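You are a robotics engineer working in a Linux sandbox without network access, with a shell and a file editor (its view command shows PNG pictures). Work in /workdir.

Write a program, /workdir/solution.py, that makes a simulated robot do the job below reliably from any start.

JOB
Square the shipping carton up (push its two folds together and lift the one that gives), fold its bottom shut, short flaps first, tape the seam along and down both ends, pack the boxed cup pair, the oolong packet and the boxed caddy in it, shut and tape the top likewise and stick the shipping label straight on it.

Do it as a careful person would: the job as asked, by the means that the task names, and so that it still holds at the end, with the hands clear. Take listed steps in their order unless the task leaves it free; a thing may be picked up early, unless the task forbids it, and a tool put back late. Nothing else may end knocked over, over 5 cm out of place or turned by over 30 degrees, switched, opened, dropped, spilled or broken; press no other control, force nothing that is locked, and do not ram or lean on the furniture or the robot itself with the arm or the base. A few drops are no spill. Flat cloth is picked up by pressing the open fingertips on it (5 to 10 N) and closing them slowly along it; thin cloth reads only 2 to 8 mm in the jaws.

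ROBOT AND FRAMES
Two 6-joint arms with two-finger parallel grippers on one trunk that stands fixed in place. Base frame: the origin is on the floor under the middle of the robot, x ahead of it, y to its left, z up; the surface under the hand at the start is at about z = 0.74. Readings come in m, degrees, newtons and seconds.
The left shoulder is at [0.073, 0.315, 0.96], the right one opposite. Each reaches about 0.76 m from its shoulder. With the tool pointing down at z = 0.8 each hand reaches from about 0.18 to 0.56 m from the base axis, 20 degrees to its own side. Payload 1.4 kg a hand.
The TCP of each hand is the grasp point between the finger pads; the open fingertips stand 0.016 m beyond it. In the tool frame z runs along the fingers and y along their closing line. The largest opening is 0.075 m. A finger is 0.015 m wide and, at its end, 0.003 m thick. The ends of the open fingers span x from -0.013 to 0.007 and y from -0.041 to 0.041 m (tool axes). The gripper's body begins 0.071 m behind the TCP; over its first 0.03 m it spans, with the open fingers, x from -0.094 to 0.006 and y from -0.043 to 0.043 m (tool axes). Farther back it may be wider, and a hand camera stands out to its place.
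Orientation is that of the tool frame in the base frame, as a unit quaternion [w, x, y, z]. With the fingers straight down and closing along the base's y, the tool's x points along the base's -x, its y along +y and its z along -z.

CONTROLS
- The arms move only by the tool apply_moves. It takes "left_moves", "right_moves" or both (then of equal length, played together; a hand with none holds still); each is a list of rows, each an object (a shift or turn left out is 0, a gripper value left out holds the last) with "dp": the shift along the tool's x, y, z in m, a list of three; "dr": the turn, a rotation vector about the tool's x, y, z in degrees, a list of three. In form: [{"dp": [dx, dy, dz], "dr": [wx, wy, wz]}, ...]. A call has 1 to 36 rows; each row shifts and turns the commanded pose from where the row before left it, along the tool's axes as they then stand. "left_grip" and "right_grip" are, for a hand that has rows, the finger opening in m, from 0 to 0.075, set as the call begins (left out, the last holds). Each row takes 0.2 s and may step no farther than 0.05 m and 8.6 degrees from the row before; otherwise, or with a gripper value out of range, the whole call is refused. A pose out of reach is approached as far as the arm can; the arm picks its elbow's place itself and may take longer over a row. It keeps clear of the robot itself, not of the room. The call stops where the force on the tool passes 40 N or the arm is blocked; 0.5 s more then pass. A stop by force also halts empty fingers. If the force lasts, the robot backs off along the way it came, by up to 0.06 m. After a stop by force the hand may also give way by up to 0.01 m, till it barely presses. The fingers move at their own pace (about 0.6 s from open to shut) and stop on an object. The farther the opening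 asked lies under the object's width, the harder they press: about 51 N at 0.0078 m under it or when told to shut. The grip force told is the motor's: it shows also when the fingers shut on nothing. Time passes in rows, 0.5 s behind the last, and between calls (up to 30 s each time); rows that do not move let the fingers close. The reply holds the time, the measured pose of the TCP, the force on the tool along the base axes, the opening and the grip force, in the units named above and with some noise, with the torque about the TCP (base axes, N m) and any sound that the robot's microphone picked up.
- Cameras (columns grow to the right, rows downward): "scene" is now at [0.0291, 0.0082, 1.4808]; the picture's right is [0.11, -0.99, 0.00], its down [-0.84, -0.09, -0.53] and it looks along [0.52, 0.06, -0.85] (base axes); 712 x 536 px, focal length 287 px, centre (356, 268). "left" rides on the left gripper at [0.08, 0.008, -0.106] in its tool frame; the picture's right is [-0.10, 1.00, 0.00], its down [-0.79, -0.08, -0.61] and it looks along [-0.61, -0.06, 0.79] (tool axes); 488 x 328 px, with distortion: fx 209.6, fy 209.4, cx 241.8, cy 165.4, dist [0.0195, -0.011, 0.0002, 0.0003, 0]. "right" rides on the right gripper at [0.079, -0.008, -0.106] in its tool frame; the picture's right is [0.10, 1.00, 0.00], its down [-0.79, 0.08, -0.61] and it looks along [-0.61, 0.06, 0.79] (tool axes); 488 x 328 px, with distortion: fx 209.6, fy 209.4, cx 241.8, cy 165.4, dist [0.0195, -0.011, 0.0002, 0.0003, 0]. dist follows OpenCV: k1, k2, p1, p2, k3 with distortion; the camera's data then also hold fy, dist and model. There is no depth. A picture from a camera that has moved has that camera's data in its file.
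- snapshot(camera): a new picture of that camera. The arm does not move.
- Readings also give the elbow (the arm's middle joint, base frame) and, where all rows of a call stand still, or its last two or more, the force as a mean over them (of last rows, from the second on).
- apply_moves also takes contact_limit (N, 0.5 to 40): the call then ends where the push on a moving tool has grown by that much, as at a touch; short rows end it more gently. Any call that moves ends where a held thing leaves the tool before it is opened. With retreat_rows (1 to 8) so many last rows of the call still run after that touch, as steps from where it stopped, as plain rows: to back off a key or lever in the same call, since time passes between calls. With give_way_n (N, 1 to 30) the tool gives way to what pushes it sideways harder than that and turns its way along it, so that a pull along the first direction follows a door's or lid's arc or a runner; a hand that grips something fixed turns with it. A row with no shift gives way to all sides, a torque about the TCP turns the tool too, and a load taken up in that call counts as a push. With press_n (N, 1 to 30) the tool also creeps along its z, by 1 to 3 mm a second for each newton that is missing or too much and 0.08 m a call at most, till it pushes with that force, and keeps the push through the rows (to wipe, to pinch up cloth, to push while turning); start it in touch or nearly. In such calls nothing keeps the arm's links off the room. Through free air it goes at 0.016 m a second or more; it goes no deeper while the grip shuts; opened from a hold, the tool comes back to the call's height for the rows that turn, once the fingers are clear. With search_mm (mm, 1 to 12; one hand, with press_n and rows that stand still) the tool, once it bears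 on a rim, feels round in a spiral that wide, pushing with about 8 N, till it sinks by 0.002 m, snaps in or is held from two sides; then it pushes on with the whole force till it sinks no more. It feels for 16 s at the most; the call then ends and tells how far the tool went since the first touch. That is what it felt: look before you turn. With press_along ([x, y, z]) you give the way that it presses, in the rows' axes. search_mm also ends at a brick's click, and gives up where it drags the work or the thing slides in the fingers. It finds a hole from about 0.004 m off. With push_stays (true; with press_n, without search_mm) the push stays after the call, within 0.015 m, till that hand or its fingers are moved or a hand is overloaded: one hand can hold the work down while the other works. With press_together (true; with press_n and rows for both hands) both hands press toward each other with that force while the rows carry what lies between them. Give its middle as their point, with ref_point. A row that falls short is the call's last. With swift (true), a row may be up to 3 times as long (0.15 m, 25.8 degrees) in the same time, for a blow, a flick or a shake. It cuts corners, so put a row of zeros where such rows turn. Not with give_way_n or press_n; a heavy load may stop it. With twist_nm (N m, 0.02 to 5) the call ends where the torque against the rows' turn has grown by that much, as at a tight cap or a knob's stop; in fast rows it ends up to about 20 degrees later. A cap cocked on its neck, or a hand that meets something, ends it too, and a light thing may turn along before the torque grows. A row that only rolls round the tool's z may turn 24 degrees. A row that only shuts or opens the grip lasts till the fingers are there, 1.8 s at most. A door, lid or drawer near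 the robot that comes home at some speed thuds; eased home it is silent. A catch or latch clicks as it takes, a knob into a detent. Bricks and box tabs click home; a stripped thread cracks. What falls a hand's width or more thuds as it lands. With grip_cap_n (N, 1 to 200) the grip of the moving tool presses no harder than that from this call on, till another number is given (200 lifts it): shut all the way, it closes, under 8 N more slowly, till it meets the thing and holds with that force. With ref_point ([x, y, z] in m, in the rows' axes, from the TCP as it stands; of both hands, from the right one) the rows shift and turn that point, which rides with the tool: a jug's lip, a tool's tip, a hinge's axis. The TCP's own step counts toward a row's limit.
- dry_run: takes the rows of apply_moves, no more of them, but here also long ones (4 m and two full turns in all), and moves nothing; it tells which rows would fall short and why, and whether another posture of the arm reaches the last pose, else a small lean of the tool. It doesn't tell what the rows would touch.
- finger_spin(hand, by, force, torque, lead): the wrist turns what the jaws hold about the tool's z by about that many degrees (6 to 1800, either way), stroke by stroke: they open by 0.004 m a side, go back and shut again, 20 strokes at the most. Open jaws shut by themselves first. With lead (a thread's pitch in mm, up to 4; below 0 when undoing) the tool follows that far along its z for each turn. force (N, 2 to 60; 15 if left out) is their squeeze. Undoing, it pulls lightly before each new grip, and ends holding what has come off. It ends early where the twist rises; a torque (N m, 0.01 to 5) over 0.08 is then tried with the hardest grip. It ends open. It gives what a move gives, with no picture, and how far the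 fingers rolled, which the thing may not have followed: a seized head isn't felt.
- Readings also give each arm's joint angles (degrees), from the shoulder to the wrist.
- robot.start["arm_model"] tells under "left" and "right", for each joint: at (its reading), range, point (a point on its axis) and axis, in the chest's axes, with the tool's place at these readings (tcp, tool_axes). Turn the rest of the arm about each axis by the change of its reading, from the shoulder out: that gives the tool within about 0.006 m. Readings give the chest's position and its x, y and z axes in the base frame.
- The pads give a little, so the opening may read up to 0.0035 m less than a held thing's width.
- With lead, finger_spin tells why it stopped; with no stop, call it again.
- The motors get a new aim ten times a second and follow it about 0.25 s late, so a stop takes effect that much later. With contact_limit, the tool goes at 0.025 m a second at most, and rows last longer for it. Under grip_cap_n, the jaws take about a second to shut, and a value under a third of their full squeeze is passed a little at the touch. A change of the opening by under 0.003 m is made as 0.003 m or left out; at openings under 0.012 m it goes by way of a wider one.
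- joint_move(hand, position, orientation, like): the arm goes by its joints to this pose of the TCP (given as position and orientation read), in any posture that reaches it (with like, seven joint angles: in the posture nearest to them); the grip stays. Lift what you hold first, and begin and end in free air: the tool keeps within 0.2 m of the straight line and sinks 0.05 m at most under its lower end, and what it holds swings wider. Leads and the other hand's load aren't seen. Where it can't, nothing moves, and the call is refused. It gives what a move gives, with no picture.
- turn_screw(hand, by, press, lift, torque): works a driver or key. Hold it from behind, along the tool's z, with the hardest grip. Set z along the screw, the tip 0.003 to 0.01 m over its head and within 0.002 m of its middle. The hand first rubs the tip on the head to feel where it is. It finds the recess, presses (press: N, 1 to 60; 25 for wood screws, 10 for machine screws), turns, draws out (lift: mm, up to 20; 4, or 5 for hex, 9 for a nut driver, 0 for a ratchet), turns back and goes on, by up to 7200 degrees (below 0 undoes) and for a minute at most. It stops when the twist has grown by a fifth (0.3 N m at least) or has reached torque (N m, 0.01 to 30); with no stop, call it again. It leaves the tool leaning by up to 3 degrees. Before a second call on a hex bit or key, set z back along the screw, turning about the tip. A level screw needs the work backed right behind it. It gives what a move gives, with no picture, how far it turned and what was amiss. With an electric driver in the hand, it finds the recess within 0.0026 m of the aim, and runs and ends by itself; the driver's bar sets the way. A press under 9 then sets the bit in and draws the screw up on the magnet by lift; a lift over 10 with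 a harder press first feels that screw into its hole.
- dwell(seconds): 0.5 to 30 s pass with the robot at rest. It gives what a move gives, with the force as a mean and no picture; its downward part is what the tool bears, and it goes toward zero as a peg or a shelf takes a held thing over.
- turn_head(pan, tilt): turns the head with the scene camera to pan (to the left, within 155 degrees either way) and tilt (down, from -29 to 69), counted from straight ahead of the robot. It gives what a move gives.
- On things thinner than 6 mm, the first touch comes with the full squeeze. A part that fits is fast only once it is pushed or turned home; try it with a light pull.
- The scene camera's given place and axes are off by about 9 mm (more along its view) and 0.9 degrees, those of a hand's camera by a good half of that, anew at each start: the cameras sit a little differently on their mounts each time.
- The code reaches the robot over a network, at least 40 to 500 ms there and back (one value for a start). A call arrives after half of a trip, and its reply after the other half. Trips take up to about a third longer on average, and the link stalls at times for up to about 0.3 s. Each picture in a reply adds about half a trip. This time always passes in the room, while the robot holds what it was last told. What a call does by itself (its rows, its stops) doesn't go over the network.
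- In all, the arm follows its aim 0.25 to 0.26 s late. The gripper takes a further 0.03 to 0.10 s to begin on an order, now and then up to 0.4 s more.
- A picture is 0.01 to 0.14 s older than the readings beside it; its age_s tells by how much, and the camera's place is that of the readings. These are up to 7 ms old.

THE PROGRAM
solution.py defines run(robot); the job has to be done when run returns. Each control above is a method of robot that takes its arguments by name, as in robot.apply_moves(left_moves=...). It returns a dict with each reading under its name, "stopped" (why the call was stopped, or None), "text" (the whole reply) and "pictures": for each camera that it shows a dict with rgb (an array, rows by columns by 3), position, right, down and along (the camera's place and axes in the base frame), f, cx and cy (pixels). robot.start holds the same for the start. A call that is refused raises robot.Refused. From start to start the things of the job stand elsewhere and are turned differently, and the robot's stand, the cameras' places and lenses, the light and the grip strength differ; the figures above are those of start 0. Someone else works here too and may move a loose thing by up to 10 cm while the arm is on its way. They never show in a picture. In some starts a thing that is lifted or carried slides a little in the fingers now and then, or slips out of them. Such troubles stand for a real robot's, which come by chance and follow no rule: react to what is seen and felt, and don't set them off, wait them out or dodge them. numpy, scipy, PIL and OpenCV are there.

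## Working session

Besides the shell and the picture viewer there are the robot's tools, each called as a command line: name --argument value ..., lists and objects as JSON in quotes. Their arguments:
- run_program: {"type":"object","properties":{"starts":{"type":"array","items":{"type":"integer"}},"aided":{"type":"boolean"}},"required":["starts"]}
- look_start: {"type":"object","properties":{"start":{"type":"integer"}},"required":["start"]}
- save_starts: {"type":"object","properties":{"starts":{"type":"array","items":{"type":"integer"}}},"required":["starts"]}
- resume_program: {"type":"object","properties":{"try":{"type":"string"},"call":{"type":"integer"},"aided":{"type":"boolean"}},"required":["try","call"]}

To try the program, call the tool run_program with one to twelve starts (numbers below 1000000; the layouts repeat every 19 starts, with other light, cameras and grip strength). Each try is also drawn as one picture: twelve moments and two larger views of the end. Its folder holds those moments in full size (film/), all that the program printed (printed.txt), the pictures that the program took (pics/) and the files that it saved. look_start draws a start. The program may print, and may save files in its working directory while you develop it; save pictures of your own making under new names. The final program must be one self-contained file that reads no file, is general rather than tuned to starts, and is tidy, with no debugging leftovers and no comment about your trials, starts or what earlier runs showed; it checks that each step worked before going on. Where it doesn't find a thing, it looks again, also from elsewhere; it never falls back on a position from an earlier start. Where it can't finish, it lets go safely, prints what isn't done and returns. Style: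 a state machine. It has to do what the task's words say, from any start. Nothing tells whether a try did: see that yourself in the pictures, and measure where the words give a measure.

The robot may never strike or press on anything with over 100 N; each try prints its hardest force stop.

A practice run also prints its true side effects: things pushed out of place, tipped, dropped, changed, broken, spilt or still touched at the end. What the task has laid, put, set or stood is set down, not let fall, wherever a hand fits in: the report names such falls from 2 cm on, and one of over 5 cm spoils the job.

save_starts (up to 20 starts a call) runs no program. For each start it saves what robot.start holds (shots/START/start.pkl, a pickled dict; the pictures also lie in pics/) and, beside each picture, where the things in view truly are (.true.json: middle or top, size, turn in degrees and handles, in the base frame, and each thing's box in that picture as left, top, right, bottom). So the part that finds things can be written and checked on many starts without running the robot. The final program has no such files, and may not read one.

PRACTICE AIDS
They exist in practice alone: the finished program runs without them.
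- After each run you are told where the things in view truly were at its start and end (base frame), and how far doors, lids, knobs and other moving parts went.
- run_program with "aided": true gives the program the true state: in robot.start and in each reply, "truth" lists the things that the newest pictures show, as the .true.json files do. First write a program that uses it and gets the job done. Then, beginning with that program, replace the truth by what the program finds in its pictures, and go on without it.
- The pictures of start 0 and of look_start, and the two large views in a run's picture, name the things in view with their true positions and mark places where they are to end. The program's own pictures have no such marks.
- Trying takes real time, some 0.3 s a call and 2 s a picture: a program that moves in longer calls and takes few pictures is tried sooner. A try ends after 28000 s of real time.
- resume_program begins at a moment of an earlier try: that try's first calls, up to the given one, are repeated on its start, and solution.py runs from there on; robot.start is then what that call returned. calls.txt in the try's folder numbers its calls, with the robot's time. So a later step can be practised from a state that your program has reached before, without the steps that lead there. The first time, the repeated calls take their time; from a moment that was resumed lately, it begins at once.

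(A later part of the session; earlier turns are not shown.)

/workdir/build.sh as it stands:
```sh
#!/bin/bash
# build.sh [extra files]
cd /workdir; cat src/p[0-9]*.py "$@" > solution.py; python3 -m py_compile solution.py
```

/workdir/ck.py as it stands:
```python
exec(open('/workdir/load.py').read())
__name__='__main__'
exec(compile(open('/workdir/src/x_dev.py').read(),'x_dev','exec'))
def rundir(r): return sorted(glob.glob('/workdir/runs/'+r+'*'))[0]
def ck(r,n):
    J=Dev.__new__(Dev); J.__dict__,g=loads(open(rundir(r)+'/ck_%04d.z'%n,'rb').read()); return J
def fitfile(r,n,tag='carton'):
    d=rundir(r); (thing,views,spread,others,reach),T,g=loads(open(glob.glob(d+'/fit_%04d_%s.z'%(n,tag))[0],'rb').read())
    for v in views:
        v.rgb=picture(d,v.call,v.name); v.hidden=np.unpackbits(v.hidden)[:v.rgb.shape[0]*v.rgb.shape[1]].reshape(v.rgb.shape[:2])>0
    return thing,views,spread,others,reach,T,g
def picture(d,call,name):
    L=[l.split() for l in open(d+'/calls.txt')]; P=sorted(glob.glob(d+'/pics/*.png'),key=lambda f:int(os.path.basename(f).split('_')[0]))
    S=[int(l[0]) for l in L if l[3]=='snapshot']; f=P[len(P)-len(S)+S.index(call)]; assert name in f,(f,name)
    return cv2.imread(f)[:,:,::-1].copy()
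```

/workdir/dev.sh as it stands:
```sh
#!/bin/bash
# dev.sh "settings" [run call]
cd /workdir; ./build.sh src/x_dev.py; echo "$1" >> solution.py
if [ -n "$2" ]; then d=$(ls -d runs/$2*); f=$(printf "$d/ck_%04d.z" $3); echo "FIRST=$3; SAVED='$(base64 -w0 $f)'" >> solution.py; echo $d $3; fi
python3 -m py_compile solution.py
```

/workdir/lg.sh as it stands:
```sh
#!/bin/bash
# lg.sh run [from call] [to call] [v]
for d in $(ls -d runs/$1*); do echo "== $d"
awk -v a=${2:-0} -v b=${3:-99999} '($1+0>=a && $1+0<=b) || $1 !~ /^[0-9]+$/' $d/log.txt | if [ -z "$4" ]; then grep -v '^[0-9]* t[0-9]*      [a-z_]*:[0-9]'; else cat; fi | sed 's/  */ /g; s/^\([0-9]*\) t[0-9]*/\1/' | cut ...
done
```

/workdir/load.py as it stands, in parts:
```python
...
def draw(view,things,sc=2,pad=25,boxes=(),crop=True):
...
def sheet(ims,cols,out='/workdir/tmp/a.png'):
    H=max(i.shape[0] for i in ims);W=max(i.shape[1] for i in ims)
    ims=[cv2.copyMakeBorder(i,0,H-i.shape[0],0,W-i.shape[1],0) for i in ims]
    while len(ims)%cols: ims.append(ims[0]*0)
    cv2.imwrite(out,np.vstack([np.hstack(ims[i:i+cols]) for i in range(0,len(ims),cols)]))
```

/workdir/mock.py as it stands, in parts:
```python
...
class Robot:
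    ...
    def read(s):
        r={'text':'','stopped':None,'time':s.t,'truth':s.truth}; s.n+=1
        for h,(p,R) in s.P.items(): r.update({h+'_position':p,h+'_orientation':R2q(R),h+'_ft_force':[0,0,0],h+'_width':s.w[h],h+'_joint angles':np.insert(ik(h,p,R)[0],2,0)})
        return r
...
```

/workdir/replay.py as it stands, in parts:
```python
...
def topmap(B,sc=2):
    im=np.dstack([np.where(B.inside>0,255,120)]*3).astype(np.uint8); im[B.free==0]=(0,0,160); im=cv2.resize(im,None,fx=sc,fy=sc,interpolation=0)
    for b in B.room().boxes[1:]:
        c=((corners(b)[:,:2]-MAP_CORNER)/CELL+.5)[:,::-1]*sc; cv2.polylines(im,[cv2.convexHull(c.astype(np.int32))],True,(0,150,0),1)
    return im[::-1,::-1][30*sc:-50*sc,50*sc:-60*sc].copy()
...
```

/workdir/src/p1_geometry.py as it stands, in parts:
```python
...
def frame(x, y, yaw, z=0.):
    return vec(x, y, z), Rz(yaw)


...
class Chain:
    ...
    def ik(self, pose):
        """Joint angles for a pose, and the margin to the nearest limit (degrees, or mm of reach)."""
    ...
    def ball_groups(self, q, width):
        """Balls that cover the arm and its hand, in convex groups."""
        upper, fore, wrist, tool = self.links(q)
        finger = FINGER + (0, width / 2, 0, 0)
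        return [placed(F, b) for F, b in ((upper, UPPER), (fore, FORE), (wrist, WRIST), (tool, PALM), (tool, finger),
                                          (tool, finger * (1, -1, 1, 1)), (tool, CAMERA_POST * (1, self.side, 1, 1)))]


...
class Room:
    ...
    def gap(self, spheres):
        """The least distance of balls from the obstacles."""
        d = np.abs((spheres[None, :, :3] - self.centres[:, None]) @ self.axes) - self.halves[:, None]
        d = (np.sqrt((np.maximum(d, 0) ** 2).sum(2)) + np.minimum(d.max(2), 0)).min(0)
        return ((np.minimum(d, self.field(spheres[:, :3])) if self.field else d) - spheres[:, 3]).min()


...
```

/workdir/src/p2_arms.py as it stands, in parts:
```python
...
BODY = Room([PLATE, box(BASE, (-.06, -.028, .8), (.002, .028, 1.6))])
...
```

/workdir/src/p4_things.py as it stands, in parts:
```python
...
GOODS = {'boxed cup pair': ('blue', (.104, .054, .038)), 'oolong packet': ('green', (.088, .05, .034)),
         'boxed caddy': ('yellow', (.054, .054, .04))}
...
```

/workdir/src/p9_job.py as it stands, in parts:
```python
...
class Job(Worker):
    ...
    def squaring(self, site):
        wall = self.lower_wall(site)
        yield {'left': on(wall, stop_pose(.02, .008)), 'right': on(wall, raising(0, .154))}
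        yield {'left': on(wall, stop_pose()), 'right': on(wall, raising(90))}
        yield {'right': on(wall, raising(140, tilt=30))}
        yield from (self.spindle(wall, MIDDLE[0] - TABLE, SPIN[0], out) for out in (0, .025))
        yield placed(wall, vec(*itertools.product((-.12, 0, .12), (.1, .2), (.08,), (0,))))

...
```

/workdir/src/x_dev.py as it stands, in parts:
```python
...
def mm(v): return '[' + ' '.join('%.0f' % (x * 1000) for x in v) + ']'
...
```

```bash
cd /workdir; grep -n "open_up\|lift:" runs/065_start8/log.txt | head -24 | sed 's/  */ /g; s/^[0-9]*://' | cut -c1-190; echo; grep "open_up\|lift:\|bend_to" runs/065_start1/log.txt | head -22 | sed 's/  */ /g' | cut -c1-190;  echo; grep "open_up\|lift:" runs/065_start17/log.txt | head -17 | sed 's/  */ /g' | cut -c1-190
```

```text
174 t330 approach:1570/open_up l[343 298 776] e[-0 2 -3] [1 0 -0] F[-2 -1 2] w0 r[376 -93 783] e[-2 -1 -2] [-1 0 -0] F[-2 -1 1] w0
177 t330 see approach:1572/open_up m0.98 n401 moved [0 0 0] carton at [364 102 746] 5 [2 0 0 0 0 0 0 0 0] | err [-0 -0 -0] yaw -0.3 true [2 0 0 0 0 0 -0 ? 0] tilt 0
178 t332 approach:1574/open_up 
179 t333 approach:1575/open_up 
180 t335 open_up:1849/square l[341 296 753] e[-2 -1 -1] [-0 1 -0] F[-1 1 2] w0 r[376 -90 761] e[-2 2 1] [0 1 -0] F[1 1 1] w0
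181 t336 open_up:1850/square 
182 t337 lift:1854/open_up l[342 284 753] e[-2 -5 -0] [-1 -0 -0] F[0 7 0] w0 r[374 -78 762] e[-2 2 2] [1 0 0] F[-2 -7 2] w0
183 t339 lift:1854/open_up l[340 269 758] e[-4 -20 4] [-4 0 -0] F[-0 1 -0] w0 r[371 -58 784] e[-6 20 9] [4 0 2] F[0 0 -0] w0
184 t340 lift:1854/open_up l[340 252 770] e[-4 -37 16] [-9 1 0] F[1 1 -1] w0 r[363 -46 793] e[-13 33 18] [7 2 3] F[-1 -0 -1] w0
185 t342 lift:1854/open_up l[340 252 770] e[-4 -37 16] [-9 1 0] F[0 1 0] w0 r[369 -41 804] e[-8 36 19] [8 1 3] F[1 -0 -1] w0
186 t343 lift:1854/open_up l[340 252 770] e[-4 -37 16] [-9 1 0] F[1 -1 -1] w0 r[367 -41 819] e[-9 31 15] [8 1 3] F[-1 0 -2] w0
187 t344 lift:1854/open_up l[339 257 767] e[-5 -32 13] [-8 1 0] F[0 1 1] w0 r[368 -38 836] e[-7 23 10] [5 1 2] F[0 -1 -2] w0
188 t346 lift:1854/open_up l[339 266 761] e[-5 -23 7] [-5 1 0] F[-0 -0 -0] w0 r[368 -25 859] e[-5 13 3] [3 1 1] F[-0 -1 -1] w0
189 t348 lift:1854/open_up l[340 272 757] e[-4 -17 3] [-3 1 0] F[0 -0 -1] w0 r[365 -2 876] e[-5 7 -2] [2 1 1] F[-0 -0 -1] w0
190 t349 lift:1854/open_up l[341 275 755] e[-3 -14 1] [-3 0 0] F[0 -1 -0] w0 r[363 37 885] e[-4 4 -1] [1 0 1] F[-3 -2 0] w35
191 t351 lift:1854/open_up l[341 276 755] e[-3 -14 1] [-3 0 0] F[0 0 0] w0 r[359 72 888] e[-4 3 -2] [1 0 0] F[-4 -2 -0] w35
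192 t353 lift:1854/open_up l[342 279 753] e[-2 -10 -1] [-2 0 0] F[1 -0 -1] w0 r[357 118 881] e[-2 1 -2] [0 0 0] F[-3 -3 0] w35
193 t354 open_up:1863/square l[344 314 767] e[2 0 1] [-0 -1 0] F[-0 -0 -1] w0 r[353 120 850] e[-5 -15 -27] [-5 2 -1] F[-2 -2 -0] w35
194 t356 open_up:1865/square l[336 399 784] e[2 1 -0] [-0 -1 1] F[-3 -3 1] w0 r[353 119 850] e[-5 -16 -27] [-5 2 -1] F[-3 -4 0] w35
195 t357 bend_to:1873/open_up r[354 162 838] e[-1 -8 -14] [-2 1 -0] F[-4 -4 0] w35
196 t361 bend_to:1874/open_up r[363 59 889] e[-1 -3 -4] [-1 1 0] F[3 3 -1] w35
197 t362 bend_to:1875/open_up r[366 28 926] e[-1 -1 -4] [-0 0 0] F[-0 0 -1] w35
286 t508 approach:1570/open_up l[343 300 775] e[-3 1 -4] [0 1 -0] F[-0 1 1] w0 r[373 -91 781] e[-3 -0 -4] [-1 0 -0] F[-1 -0 0] w0
289 t508 see approach:1572/open_up m0.98 n403 moved [0 0 0] carton at [365 104 746] 4 [2 0 0 0 0 0 0 0 0] | err [-0 0 -0] yaw -0.4 true [2 0 0 0 0 0 -0 0 ?] tilt 0

104 t216 approach:1570/open_up l[382 122 776] e[-1 3 -3] [0 0 0] F[2 -0 -0] w0 r[477 -259 784] e[-1 0 -1] [-0 0 0] F[-5 0 1] w0
107 t216 see approach:1572/open_up m0.99 n406 moved [0 0 0] carton at [433 -69 746] 14 [2 0 0 0 0 0 0 0 0] | err [0 -0 -0] yaw -0.0 true [2 0 -0 0 0 0 ? 0 0] tilt 0
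108 t218 approach:1574/open_up 
109 t219 approach:1575/open_up 
110 t220 open_up:1849/square l[379 121 753] e[-4 1 -1] [0 1 -0] F[-3 1 2] w0 r[474 -261 760] e[-3 -1 -1] [-0 1 -0] F[0 1 2] w0
111 t222 open_up:1850/square 
112 t223 lift:1854/open_up l[390 108 757] e[4 -4 3] [-1 -1 -0] F[-4 5 3] w0 r[467 -241 758] e[-7 7 -3] [2 2 -0] F[4 -6 -1] w0
113 t224 lift:1854/open_up l[390 108 757] e[4 -4 3] [-1 -1 -0] F[-5 8 4] w0 r[468 -240 768] e[-7 6 -7] [2 2 -0] F[5 -7 -2] w0
114 t226 lift:1854/open_up l[390 107 757] e[5 -5 3] [-1 -1 -0] F[-7 14 6] w0 r[467 -237 772] e[-7 9 -3] [2 2 -0] F[7 -14 -1] w0
115 t227 lift:1854/open_up l[390 107 757] e[5 -5 3] [-1 -1 -0] F[-6 14 5] w0 r[466 -237 779] e[-8 8 -5] [2 2 -0] F[4 -13 -1] w0
116 t228 lift:1854/open_up l[389 107 757] e[4 -5 3] [-1 -1 -0] F[-6 13 5] w0 r[466 -235 798] e[-6 4 -6] [2 2 -1] F[4 -13 -1] w0
117 t230 lift:1854/open_up l[390 108 757] e[5 -4 3] [-1 -1 -0] F[-4 11 5] w0 r[468 -232 821] e[-2 -3 -5] [1 1 -1] F[6 -12 0] w0
118 t231 lift:1854/open_up l[390 109 756] e[5 -3 2] [-1 -1 -0] F[-4 9 8] w0 r[468 -224 850] e[4 -17 -6] [-1 -1 -1] F[5 -12 0] w0
119 t233 lift:1854/open_up l[389 112 756] e[4 -0 2] [-1 -0 0] F[-3 8 7] w0 r[473 -210 875] e[16 -31 -3] [-3 -4 -1] F[5 -13 4] w0
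120 t234 lift:1854/open_up l[388 120 755] e[3 8 2] [-1 1 1] F[-5 12 13] w0 r[487 -197 893] e[40 -59 8] [-6 -10 -4] F[8 -22 10] w34
121 t236 lift:1854/open_up l[386 124 755] e[1 12 2] [-0 2 2] F[-6 15 16] w0 r[508 -173 910] e[70 -71 19] [-6 -17 -6] F[9 -24 12] w34
122 t238 >> lift:1854/open_up stopped in row 6 (right hand): the arm was blocked (hand on something outside); the commanded pose is now the measured one
122 t238 lift:1854/open_up l[384 130 754] e[0 0 0] [0 0 0] F[-1 -0 -1] w0 r[511 -122 906] e[0 0 0] [0 0 0] F[0 -1 -1] w35
123 t241 open_up:1863/square l[378 136 765] e[-1 -0 -0] [-1 -0 0] F[2 0 -2] w0 r[453 -59 868] e[31 -20 -9] [-3 -6 -1] F[-4 -1 -0] w35
124 t242 open_up:1865/square l[359 220 783] e[1 1 -1] [-1 0 1] F[-0 -1 -0] w0 r[453 -58 868] e[31 -20 -9] [-3 -6 -1] F[-3 -2 0] w35
125 t244 bend_to:1873/open_up r[448 -27 844] e[34 -23 -8] [-4 -6 -1] F[-2 -1 1] w35
126 t247 bend_to:1874/open_up r[469 -125 902] e[29 -16 9] [-2 -7 -1] F[-3 0 -2] w35

137 t256 approach:1570/open_up l[385 271 772] e[-9 6 -7] [-0 1 1] F[-2 -0 0] w0 r[380 -125 784] e[1 1 -1] [-0 -1 1] F[-3 -0 1] w0
140 t256 see approach:1572/open_up m1.00 n414 moved [-0 -1 0] carton at [390 68 746] -2 [2 0 0 0 0 0 0 0 0] | err [-0 -0 -0] yaw -0.1 true [2 0 0 0 0 0 ? 0 -0] tilt 0
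141 t258 approach:1574/open_up 
142 t258 approach:1575/open_up 
143 t261 open_up:1849/square l[392 263 754] e[-2 -1 -0] [-0 0 -0] F[-1 1 4] w0 r[378 -126 759] e[-1 0 -2] [-0 0 0] F[1 0 1] w0
144 t262 open_up:1850/square 
145 t263 lift:1854/open_up l[390 253 755] e[-4 -3 1] [-1 0 0] F[2 8 2] w0 r[378 -110 761] e[-2 5 0] [1 -0 1] F[-2 -5 0] w0
146 t264 lift:1854/open_up l[389 252 754] e[-5 -3 0] [-1 0 0] F[1 10 1] w0 r[379 -108 775] e[-0 5 0] [1 -0 1] F[0 -7 -2] w0
147 t266 lift:1854/open_up l[389 250 755] e[-5 -5 1] [-2 0 0] F[2 16 0] w0 r[380 -107 777] e[0 6 2] [1 -0 1] F[1 -12 -2] w0
148 t267 lift:1854/open_up l[389 250 755] e[-5 -6 1] [-2 0 0] F[2 14 1] w0 r[379 -106 785] e[-0 5 0] [1 -0 1] F[-1 -11 -1] w0
149 t268 lift:1854/open_up l[390 251 755] e[-4 -5 1] [-1 0 0] F[2 13 1] w0 r[380 -101 804] e[-0 5 -0] [1 -0 1] F[-1 -10 -1] w0
150 t270 lift:1854/open_up l[390 251 755] e[-4 -4 1] [-1 0 0] F[1 9 1] w0 r[380 -90 828] e[-0 5 2] [2 -1 1] F[0 -7 1] w0
151 t271 lift:1854/open_up l[389 252 754] e[-5 -3 -0] [-1 0 0] F[1 7 2] w0 r[379 -68 857] e[-2 4 1] [2 -0 1] F[-0 -4 -1] w0
152 t273 lift:1854/open_up l[390 253 754] e[-4 -3 0] [-1 0 0] F[1 4 1] w0 r[380 -42 878] e[-2 2 -1] [1 -0 1] F[-0 -4 -0] w0
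153 t275 lift:1854/open_up l[390 253 754] e[-3 -3 -0] [-1 0 0] F[3 5 2] w0 r[380 0 883] e[-4 2 -2] [0 -0 1] F[-4 -3 1] w35
154 t276 lift:1854/open_up l[391 254 754] e[-3 -2 -0] [-1 -0 0] F[3 4 2] w0 r[382 37 888] e[-3 2 -3] [0 -0 1] F[-2 -4 0] w35
155 t278 lift:1854/open_up l[390 254 754] e[-4 -2 0] [-1 0 0] F[0 3 0] w0 r[384 75 874] e[-3 -9 -10] [-2 0 -0] F[-4 -7 1] w35
```

```bash
cd /workdir; ./lg.sh 065_start4 53 200 | cut -c1-200 | head -50
```

```text
== runs/065_start4
55 gauge [-10 3 0] -0.0 offsets [-0.2 0.5 0.2 1.1 0.1 -3.3] [ 0. 0.6 0.2 -1.8 -0.6 0.4] rest [446 -382 769] -50
55 tape gun at [660 -291 769] 0 | err [0 -1 0] [-0 1 0] yaw -1 tilt 0 m0.89
55 boxed cup pair at [449 400 759] 27 | err [-1 -0 0] yaw 1 tilt 0 m0.98
55 oolong packet at [580 278 757] 9 | err [1 1 0] yaw 2 tilt 0 m0.94
55 boxed caddy at [670 388 760] 19 | err [0 1 0] yaw 5 tilt 0 m1.00
55 carton at [483 40 746] 14 [2 0 0 0 0 0 0 0 0] | err [-0 -0 -0] yaw -0.0 true [2 0 -0 0 0 0 ? 0 0] tilt 0 m0.97
55 label feeder at [724 -334 815] 0 m0.80
56 CHECK square 0 stage_gun:1807/square
58 see look_round:1565/stage_gun m0.91 n159 moved [0 -1 0] carton at [483 39 746] 14 [2 0 0 0 0 0 0 0 0] | err [0 -1 -0] true [? 0 ? ? ? ? ? ? ?] tilt 0
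61 see approach:1572/take m0.87 n115 moved [-0 -1 0] tape gun at [662 -291 769] 0 | err [2 -1 0] [1 1 0] yaw -1 tilt 0
69 hold take:1615/move_gun m0.95 n82 w22 [-1 1 -0] [-1 0 -0] tape gun at [663 -293 801] -0 | err [1 -1 1] [1 -0 1] yaw -0 tilt 0
72 hold put:1621/move_gun m0.94 n47 w22 [-1 1 3] [-1 -1 0] tape gun at [442 -382 796] -50 | err [-1 -0 1] [-1 0 1] yaw 0 tilt 1
79 see put:1629/move_gun m0.71 n85 moved [5 2 0] tape gun at [451 -380 769] -48 | err [1 1 0] [1 -1 0] yaw 1 tilt 0
80 CHECK square 0 prepare:1689/square
82 see look_round:1565/prepare m0.92 n159 moved [-0 -0 0] carton at [483 39 746] 14 [2 0 0 0 0 0 0 0 0] | err [0 -1 -0] true [? 0 ? ? ? ? ? ? ?] tilt 0
82 slide to [435 10 0] 16
86 see approach:1572/slide m0.89 n364 moved [1 1 0] carton at [483 40 746] 14 [2 0 0 0 0 0 0 0 0] | err [1 -0 -0] yaw -0.1 true [2 0 -0 0 0 0 ? 0 0] tilt 0
94 CHECK square 0 prepare:1689/square
96 see look_round:1565/prepare m0.85 n168 moved [10 6 0] carton at [445 16 746] 16 [2 0 0 0 0 0 0 0 0] | err [0 -1 -0] true [? 0 ? ? ? ? ? ? ?] tilt 0
96 slide to [435 10 0] 16
100 see approach:1572/slide m0.87 n392 moved [0 1 0] carton at [445 16 746] 16 [2 0 0 0 0 0 0 0 0] | err [0 -1 -0] yaw -0.2 true [2 0 ? 0 0 0 ? 0 0] tilt 0
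108 CHECK square 0 prepare:1689/square
110 see look_round:1565/prepare m0.86 n165 moved [9 6 0] carton at [444 16 746] 16 [2 0 0 0 0 0 0 0 0] | err [-0 -1 -0] true [? 0 ? ? ? ? ? ? ?] tilt 0
110 slide to [435 10 0] 16
114 see approach:1572/slide m0.91 n394 moved [1 0 0] carton at [444 16 746] 16 [2 0 0 0 0 0 0 0 0] | err [0 -1 -0] yaw -0.4 true [2 0 ? 0 0 0 ? 0 0] tilt 0
122 CHECK square 0 prepare:1689/square
124 see look_round:1565/prepare m0.83 n168 moved [9 5 0] carton at [444 15 746] 15 [2 0 0 0 0 0 0 0 0] | err [0 -1 -0] true [? 0 ? ? ? ? ? ? ?] tilt 0
124 slide to [435 10 0] 16
128 see approach:1572/slide m0.94 n395 moved [0 1 0] carton at [444 15 746] 15 [2 0 0 0 0 0 0 0 0] | err [0 -0 -0] yaw -0.2 true [2 0 ? 0 0 0 ? 0 0] tilt 0
135 READY squaring [435 10 0] 16 ease 0.0
139 see approach:1572/open_up m0.88 n351 moved [8 6 0] carton at [443 16 746] 15 [2 0 0 0 0 0 0 0 0] | err [-0 0 -0] yaw -0.4 true [2 0 0 0 0 0 ? 0 0] tilt 0
142 >> open_up:1849/square stopped in row 6 (right hand): the force on the tool passed its limit at 40 N (the readings are from after the stop); the commanded pose is now the measured one
156 SETBACK square a pose is out of the right arm's reach
161 CHECK square 0 stage_gun:1807/square
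163 MISS look_round:1565/stage_gun m0.33 n166 moved [0 0 0] carton at [443 16 746] 15 [2 0 0 0 0 0 0 0 0] | err [42 -127 -0] yaw -3.3 true [2 0 ? ? -0 0 ? ? ?] tilt 0
164 found carton at [403 142 746] 18 [2 0 0 0 0 0 0 0 0] | err [-3 -2 -0] yaw -0.2 true [2 0 ? ? -0 0 ? ? ?] tilt 0
165 CHECK square 0 prepare:1689/square
167 see look_round:1565/prepare m0.87 n175 moved [0 0 0] carton at [403 142 746] 18 [2 0 0 0 0 0 0 0 0] | err [-2 -2 -0] yaw -0.2 true [2 0 ? ? -0 0 ? ? ?] tilt 0
167 slide to [435 10 0] 16
171 see approach:1572/slide m0.90 n374 moved [2 2 0] carton at [405 144 746] 18 [2 0 0 0 0 0 0 0 0] | err [-0 -0 -0] yaw -0.3 true [2 0 0 0 -0 0 ? 0 0] tilt 0
181 CHECK square 0 prepare:1689/square
183 see look_round:1565/prepare m0.85 n170 moved [-0 14 0] carton at [435 24 746] 18 [2 0 0 0 0 0 0 0 0] | err [-1 -1 -0] true [? 0 ? ? ? ? ? ? ?] tilt 0
183 slide to [435 10 0] 16
187 see approach:1572/slide m0.95 n402 moved [0 1 0] carton at [435 25 746] 18 [2 0 0 0 0 0 0 0 0] | err [-0 -0 -0] yaw -0.3 true [2 0 ? 0 0 0 ? 0 0] tilt 0
195 CHECK square 0 prepare:1689/square
197 see look_round:1565/prepare m0.84 n172 moved [-0 13 0] carton at [435 23 746] 18 [2 0 0 0 0 0 0 0 0] | err [-0 -1 -0] true [? 0 ? ? ? ? ? ? ?] tilt 0
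197 slide to [435 10 0] 16
```

```bash
cd /workdir; ls runs/065_start1/ck*; ./dev.sh "MAX_SETBACKS=0; PEEK=('lift',); STOP='s.arms.robot.n>130'" 065_start1 $(ls runs/065_start1/ck_* | sed 's/.*ck_0*//; s/.z//' | awk '$1<104' | tail -1)
```

```text
runs/065_start1/ck_0056.z
runs/065_start1/ck_0080.z
runs/065_start1/ck_0137.z
runs/065_start1/ck_0144.z
runs/065_start1/ck_0160.z
runs/065_start1/ck_0167.z
runs/065_start1/ck_0183.z
runs/065_start1/ck_0190.z
runs/065_start1/ck_0206.z
runs/065_start1/ck_0213.z
runs/065_start1/ck_0229.z
runs/065_start1/ck_0236.z
runs/065_start1/ck_0252.z
runs/065_start1/ck_0259.z
runs/065_start1 runs/065_start17 80base64: extra operand ‘runs/065_start17/ck_0080.z’
Try 'base64 --help' for more information.
```

```bash
cd /workdir; sed -i 's|d=$(ls -d runs/$2\*)|d=$(ls -d runs/$2* \| head -1)|' dev.sh; sed -i 's|for d in $(ls -d runs/$1\*); do|for d in $( [ -d runs/$1 ] \&\& echo runs/$1 \|\| ls -d runs/$1*); do|' lg.sh; ./dev.sh "MAX_SETBACKS=0; PEEK=('lift',); STOP='SPY.n>130'" 065_start1 80
```

```text
runs/065_start1 80
```

resume_program --try "065_start1" --call 80 --aided true

```text
start 1: the program ran to its end; ended at 257 s after 66 calls; force stops 0; side effects: none; picture: runs/066_start1/film.png
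truly, at the start (base frame, m): shipping carton middle [0.427, -0.006, 0.742], turned -76.0 degrees; boxed cup pair middle [0.467, 0.31, 0.759], turned 175.0 degrees; shipping carton inside top [0.386, -0.016, 0.813], turned -76.0 degrees; oolong packet middle [0.515, 0.208, 0.757], turned 43.0 degrees; boxed caddy middle [0.577, 0.317, 0.76], turned 152.0 degrees; shipping label middle [0.676, -0.386, 0.815], turned -90.0 degrees; shipping carton back bottom flap middle [0.379, -0.162, 0.751], turned to 0.0 degrees (shut 90.0, open 0.0); shipping carton front bottom flap middle [0.346, -0.026, 0.742], turned to 0.0 degrees (shut 90.0, open 0.0); shipping carton left bottom flap middle [0.342, 0.004, 0.748], turned to 0.0 degrees (shut 90.0, open 0.0); shipping carton back wall middle [0.461, -0.142, 0.751], turned to 178.0 degrees (shut 90.0, open 0.0); shipping carton left wall middle [0.42, 0.023, 0.748], turned to 2.0 degrees (shut 90.0, open 0.0); shipping carton back top flap middle [0.542, -0.122, 0.751], turned to 0.0 degrees (shut 90.0, open 0.0); shipping carton front top flap middle [0.508, 0.014, 0.742], turned to 0.0 degrees (shut 90.0, open 0.0); shipping carton left top flap middle [0.497, 0.042, 0.748], turned to 0.0 degrees (shut 90.0, open 0.0); red tape gun middle [0.479, -0.34, 0.769], turned 0.0 degrees; millstone lid middle [0.395, 0.46, 0.752], turned 90.0 degrees
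truly, at the end (base frame, m): boxed cup pair middle [0.468, 0.312, 0.759], turned 173.0 degrees; shipping carton inside top [0.31, 0.149, 0.814], turned -75.0 degrees; oolong packet middle [0.551, 0.198, 0.757], turned 61.0 degrees; boxed caddy middle [0.577, 0.317, 0.76], turned 152.0 degrees; shipping label middle [0.676, -0.386, 0.815], turned -90.0 degrees; shipping carton front bottom flap middle [0.27, 0.138, 0.742], turned to -0.0 degrees (shut 90.0, open 0.0); shipping carton left bottom flap middle [0.266, 0.168, 0.748], turned to 0.1 degrees (shut 90.0, open 0.0); shipping carton left wall middle [0.343, 0.189, 0.748], turned to 2.0 degrees (shut 90.0, open 0.0); shipping carton back bottom flap middle [0.306, 0.003, 0.75], turned to 0.3 degrees (shut 90.0, open 0.0); shipping carton back wall middle [0.387, 0.025, 0.751], turned to 178.0 degrees (shut 90.0, open 0.0); shipping carton left top flap middle [0.42, 0.21, 0.748], turned to 0.1 degrees (shut 90.0, open 0.0); red tape gun middle [0.33, -0.309, 0.769], turned -74.0 degrees; shipping carton front top flap middle [0.432, 0.182, 0.742], turned to -0.0 degrees (shut 90.0, open 0.0); shipping carton right bottom flap middle [0.318, -0.025, 0.744], turned to -0.1 degrees (shut 90.0, open 0.0); shipping carton right wall middle [0.395, -0.004, 0.744], turned to 2.0 degrees (shut 90.0, open 0.0); shipping carton back top flap middle [0.468, 0.047, 0.75], turned to 0.3 degrees (shut 90.0, open 0.0)
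truly, parts that move: shipping carton back bottom flap turns from 90 (shut) to 0 (open) degrees: 0 at the start, 0 to 0.3 on the way, 0.3 at the end; shipping carton front bottom flap turns from 90 (shut) to 0 (open) degrees: 0 at the start, 0 to 0 on the way, -0 at the end; shipping carton left bottom flap turns from 90 (shut) to 0 (open) degrees: 0 at the start, 0 to 0.1 on the way, 0.1 at the end; shipping carton back wall turns from 90 (shut) to 0 (open) degrees: 178 at the start, 177.9 to 178 on the way, 178 at the end; shipping carton left wall turns from 90 (shut) to 0 (open) degrees: 2 at the start, 2 to 2.1 on the way, 2 at the end; shipping carton back top flap turns from 90 (shut) to 0 (open) degrees: 0 at the start, 0 to 0.3 on the way, 0.3 at the end; shipping carton front top flap turns from 90 (shut) to 0 (open) degrees: 0 at the start, 0 to 0 on the way, -0 at the end; shipping carton left top flap turns from 90 (shut) to 0 (open) degrees: 0 at the start, 0 to 0.1 on the way, 0.1 at the end
squaring the carton: the carton has not opened
```

```bash
cd /workdir; grep "open_up\|lift:" runs/066_start1/log.txt | head -14 | sed 's/  */ /g' | cut -c1-170; ls runs/066_start1/pics | grep png | tail -22 | tr '\n' ' '; sed -n '/^def square\|^def open/,/^def /p' lib2.py lib1.py | cut -c1-210 | head -40
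```

```text
108 t220 approach:1570/open_up l[384 121 775] e[1 2 -3] [0 0 1] F[-0 -0 0] w0 r[477 -259 784] e[-0 0 -2] [-0 -0 -0] F[-5 1 0] w0
111 t220 see approach:1572/open_up m0.97 n410 moved [-0 0 0] carton at [433 -69 746] 14 [2 0 0 0 0 0 0 0 0] | err [-0 -0 -0] yaw -0.1 true [2 0 -0 0 0 0 ? 0 0] tilt 0
112 t222 approach:1574/open_up 
113 t223 approach:1575/open_up 
114 t225 open_up:1849/square l[384 119 754] e[1 -0 0] [0 -0 1] F[-1 0 1] w0 r[468 -257 755] e[-9 2 -5] [0 2 0] F[-3 1 1] w0
115 t226 open_up:1850/square 
116 t227 lift:1854/open_up l[388 108 754] e[3 -4 -0] [-0 -1 -1] F[-4 5 4] w0 r[468 -241 758] e[-6 6 -2] [2 2 -0] F[4 -5 -2] w0
117 t227 peek lift:1854/open_up carton at [433 -69 746] 14 [2 0 0 0 0 0 0 0 0] | err [-1 -6 -2] yaw -0.1 true [2 0 -0 0 0 0 ? 0 0] tilt 0
118 t228 lift:1854/open_up l[388 108 754] e[3 -4 0] [-0 -1 -1] F[-4 6 4] w0 r[468 -239 772] e[-6 7 -3] [2 2 -1] F[2 -7 -1] w0
119 t228 peek lift:1854/open_up carton at [433 -69 746] 14 [2 0 0 0 0 0 0 0 0] | err [-1 -6 -9] yaw -0.1 true [2 0 -0 0 0 0 ? 0 0] tilt 3
120 t230 lift:1854/open_up l[388 107 755] e[3 -5 1] [-1 -1 -1] F[-4 13 4] w0 r[467 -237 773] e[-6 9 -2] [2 2 -0] F[4 -13 -1] w0
121 t230 peek lift:1854/open_up carton at [433 -69 746] 14 [2 0 0 0 0 0 0 0 0] | err [-1 -6 -9] yaw -0.1 true [2 0 -0 0 0 0 ? 0 0] tilt 3
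122 t231 lift:1854/open_up l[388 107 755] e[3 -5 1] [-1 -1 -1] F[-4 13 3] w0 r[467 -236 782] e[-6 8 -3] [2 2 -0] F[5 -13 -0] w0
123 t231 peek lift:1854/open_up carton at [433 -69 746] 14 [2 0 0 0 0 0 0 0 0] | err [-0 -6 -13] yaw -0.1 true [2 0 -0 0 0 0 ? 0 0] tilt 4
119_left.png 121_scene.png 122_left.png 128_scene.png 129_left.png 131_scene.png 132_left.png 133_right.png 139_scene.png 141_scene.png 143_scene.png 145_scene.png 147_scene.png 149_scene.png 151_scene.png 153_scene.png 155_scene.png 157_scene.png 159_scene.png 167_scene.png 168_left.png 169_right.png def square(b,zl=.7425,zr=.750):
    RL=Rx(-42)@DOWN; RR=Rx(42)@DOWN
    b.carton(); c=b.truth['shipping carton']; X,Y,_=c['centre']; Z=Rz(c['yaw']+90); C=A([X,Y,0])
    L=tip(C+Z@[0,.112,.77],Z@RL); Rr=tip(C+Z@[0,-.252,.77],Z@RR)
    b.go(left=[([X,Y+.13,.9],RL),L],right=[([X,Y-.24,.9],RR),Rr],grip={'left':0,'right':0})
    b.quiet=True
    b.settle('left','right')
    b.go(step=.005,left=b.rel('left',[0,0,zl-.77]),right=b.rel('right',[0,0,zr-.77]))
    b.settle('left','right')
    b.quiet=False
    b.go(step=.005,left=b.rel('left',Z@[0,-.01,0]),right=b.rel('right',Z@[0,.01,0]))
    b.go(rows=3,left=(None,None),right=(None,None),push={'left':Z@[0,-6,0],'right':Z@[0,6,0]})
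    b.go(step=.005,right=b.rel('right',[0,0,.015]))
    for F in (14,22):
        b.go(rows=4,left=(None,None),right=(None,None),push={'left':Z@[0,-F,-.05*F],'right':Z@[0,F,0]}); b.carton()
        if b.cut or b.truth['shipping carton left wall']['now']>5: break
    return C,Z
def roll_poses(c,half,phi,Z=np.eye(3),s=72,t=35):
```

```bash
cd /workdir; grep -n "tape [01]\.\|snap\|leant\|stopped" runs/065_start17/log.txt | head -12 | cut -c1-150; cat > t.py <<'E'
exec(open('ck.py').read())
f=sorted(glob.glob('runs/065_start17/fit_*_tape.z'))[0]; n=int(f.split('_')[-2])
c,V,deck,_,_,T,g=fitfile('065_start17',n,'tape')
sheet([draw(v,[c],sc=1.3 if v.name!='scene' else 2.5,crop=v.name=='scene',pad=50) for v in V],3)
J=ck('065_start4',108)
def explain(J,needs):
    room=J.bench.room('carton',*GOODS)
    for nd in needs:
        if isinstance(nd,dict):
            o=''
            for h,p in nd.items():
                q,m=J.arms[h].ik(p); B=np.vstack(J.arms[h].ball_groups(q,.03)); G=[room.gap(b[None]) for b in B]; o+=' %s joint %.0f room %.0f ball %d at %s body %.0f;'%(h,m,min(G)*1000,np.argmin(G),mm(B[np.argmin(G),:3]),BODY.gap(B[5:])*1000)
            print(o)
        elif isinstance(nd,np.ndarray): print(' balls',round(room.gap(nd)*1000))
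        elif not isinstance(nd,Thing): print(' num %.2f'%nd)
explain(J,J.squaring(frame(.435,.01,16))); print(); explain(J,J.squaring(frame(.47,.04,8))); print([(mm(b[0]),mm(b[2])) for b in J.bench.fixed])
exec(open('replay.py').read().split('def topmap')[1].split('if __name__')[0].join(['def topmap','']))
cv2.imwrite('tmp/b.png',np.hstack([topmap(J.bench),topmap(ck('065_start1',80).bench)]))
E
python3 t.py; sed -n '/^def explain/,/num %.2f/p' t.py >> ck.py; sed -n '/^def topmap/,/^    return im/p' replay.py >> ck.py
```

```text
279:308 t546   >> tape_seam:2043/tape_bottom heard: snap
294:325 t579 tape 1.00
295:325 t579 tape 1.00
296:325 t579 tape 0.00
381:403 t708   >> tape_seam:2043/tape_bottom heard: snap
396:420 t742 tape 1.00
397:420 t742 tape 1.00
398:420 t742 tape 0.00
470:485 t851   >> tape_seam:2043/tape_bottom heard: snap
485:502 t884 tape 1.00
486:502 t884 tape 1.00
487:502 t884 tape 0.00
 left joint 47 room 151 ball 9 at [390 316 897] body 71; right joint 4 room 20 ball 42 at [425 -287 835] body 227;
 left joint 48 room 148 ball 9 at [392 309 877] body 74; right joint 12 room 130 ball 10 at [569 -106 1029] body 215;
 right joint 5 room 180 ball 10 at [522 41 1007] body 168;
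 left joint 29 room 165 ball 42 at [314 321 795] body 116; right joint 29 room 21 ball 42 at [458 -183 795] body 227;
 left joint 30 room 140 ball 42 at [307 345 795] body 109; right joint 28 room 0 ball 42 at [465 -207 795] body 234;
 balls 179

 left joint 46 room 121 ball 9 at [468 350 897] body 142; right joint 20 room 20 ball 42 at [419 -253 835] body 221;
 left joint 46 room 120 ball 9 at [469 342 877] body 144; right joint 6 room 121 ball 10 at [582 -85 1037] body 228;
 right joint -31 room 153 ball 2 at [226 -168 998] body 173;
 left joint 28 room 98 ball 42 at [393 364 795] body 195; right joint 34 room 51 ball 42 at [466 -154 795] body 244;
 left joint 27 room 75 ball 42 at [390 389 795] body 192; right joint 33 room 28 ball 42 at [470 -179 795] body 249;
 balls 134
[('[929 -333 815]', '[95 2000 1000]'), ('[739 65 883]', '[27 232 156]'), ('[765 693 883]', '[27 214 157]')]
```

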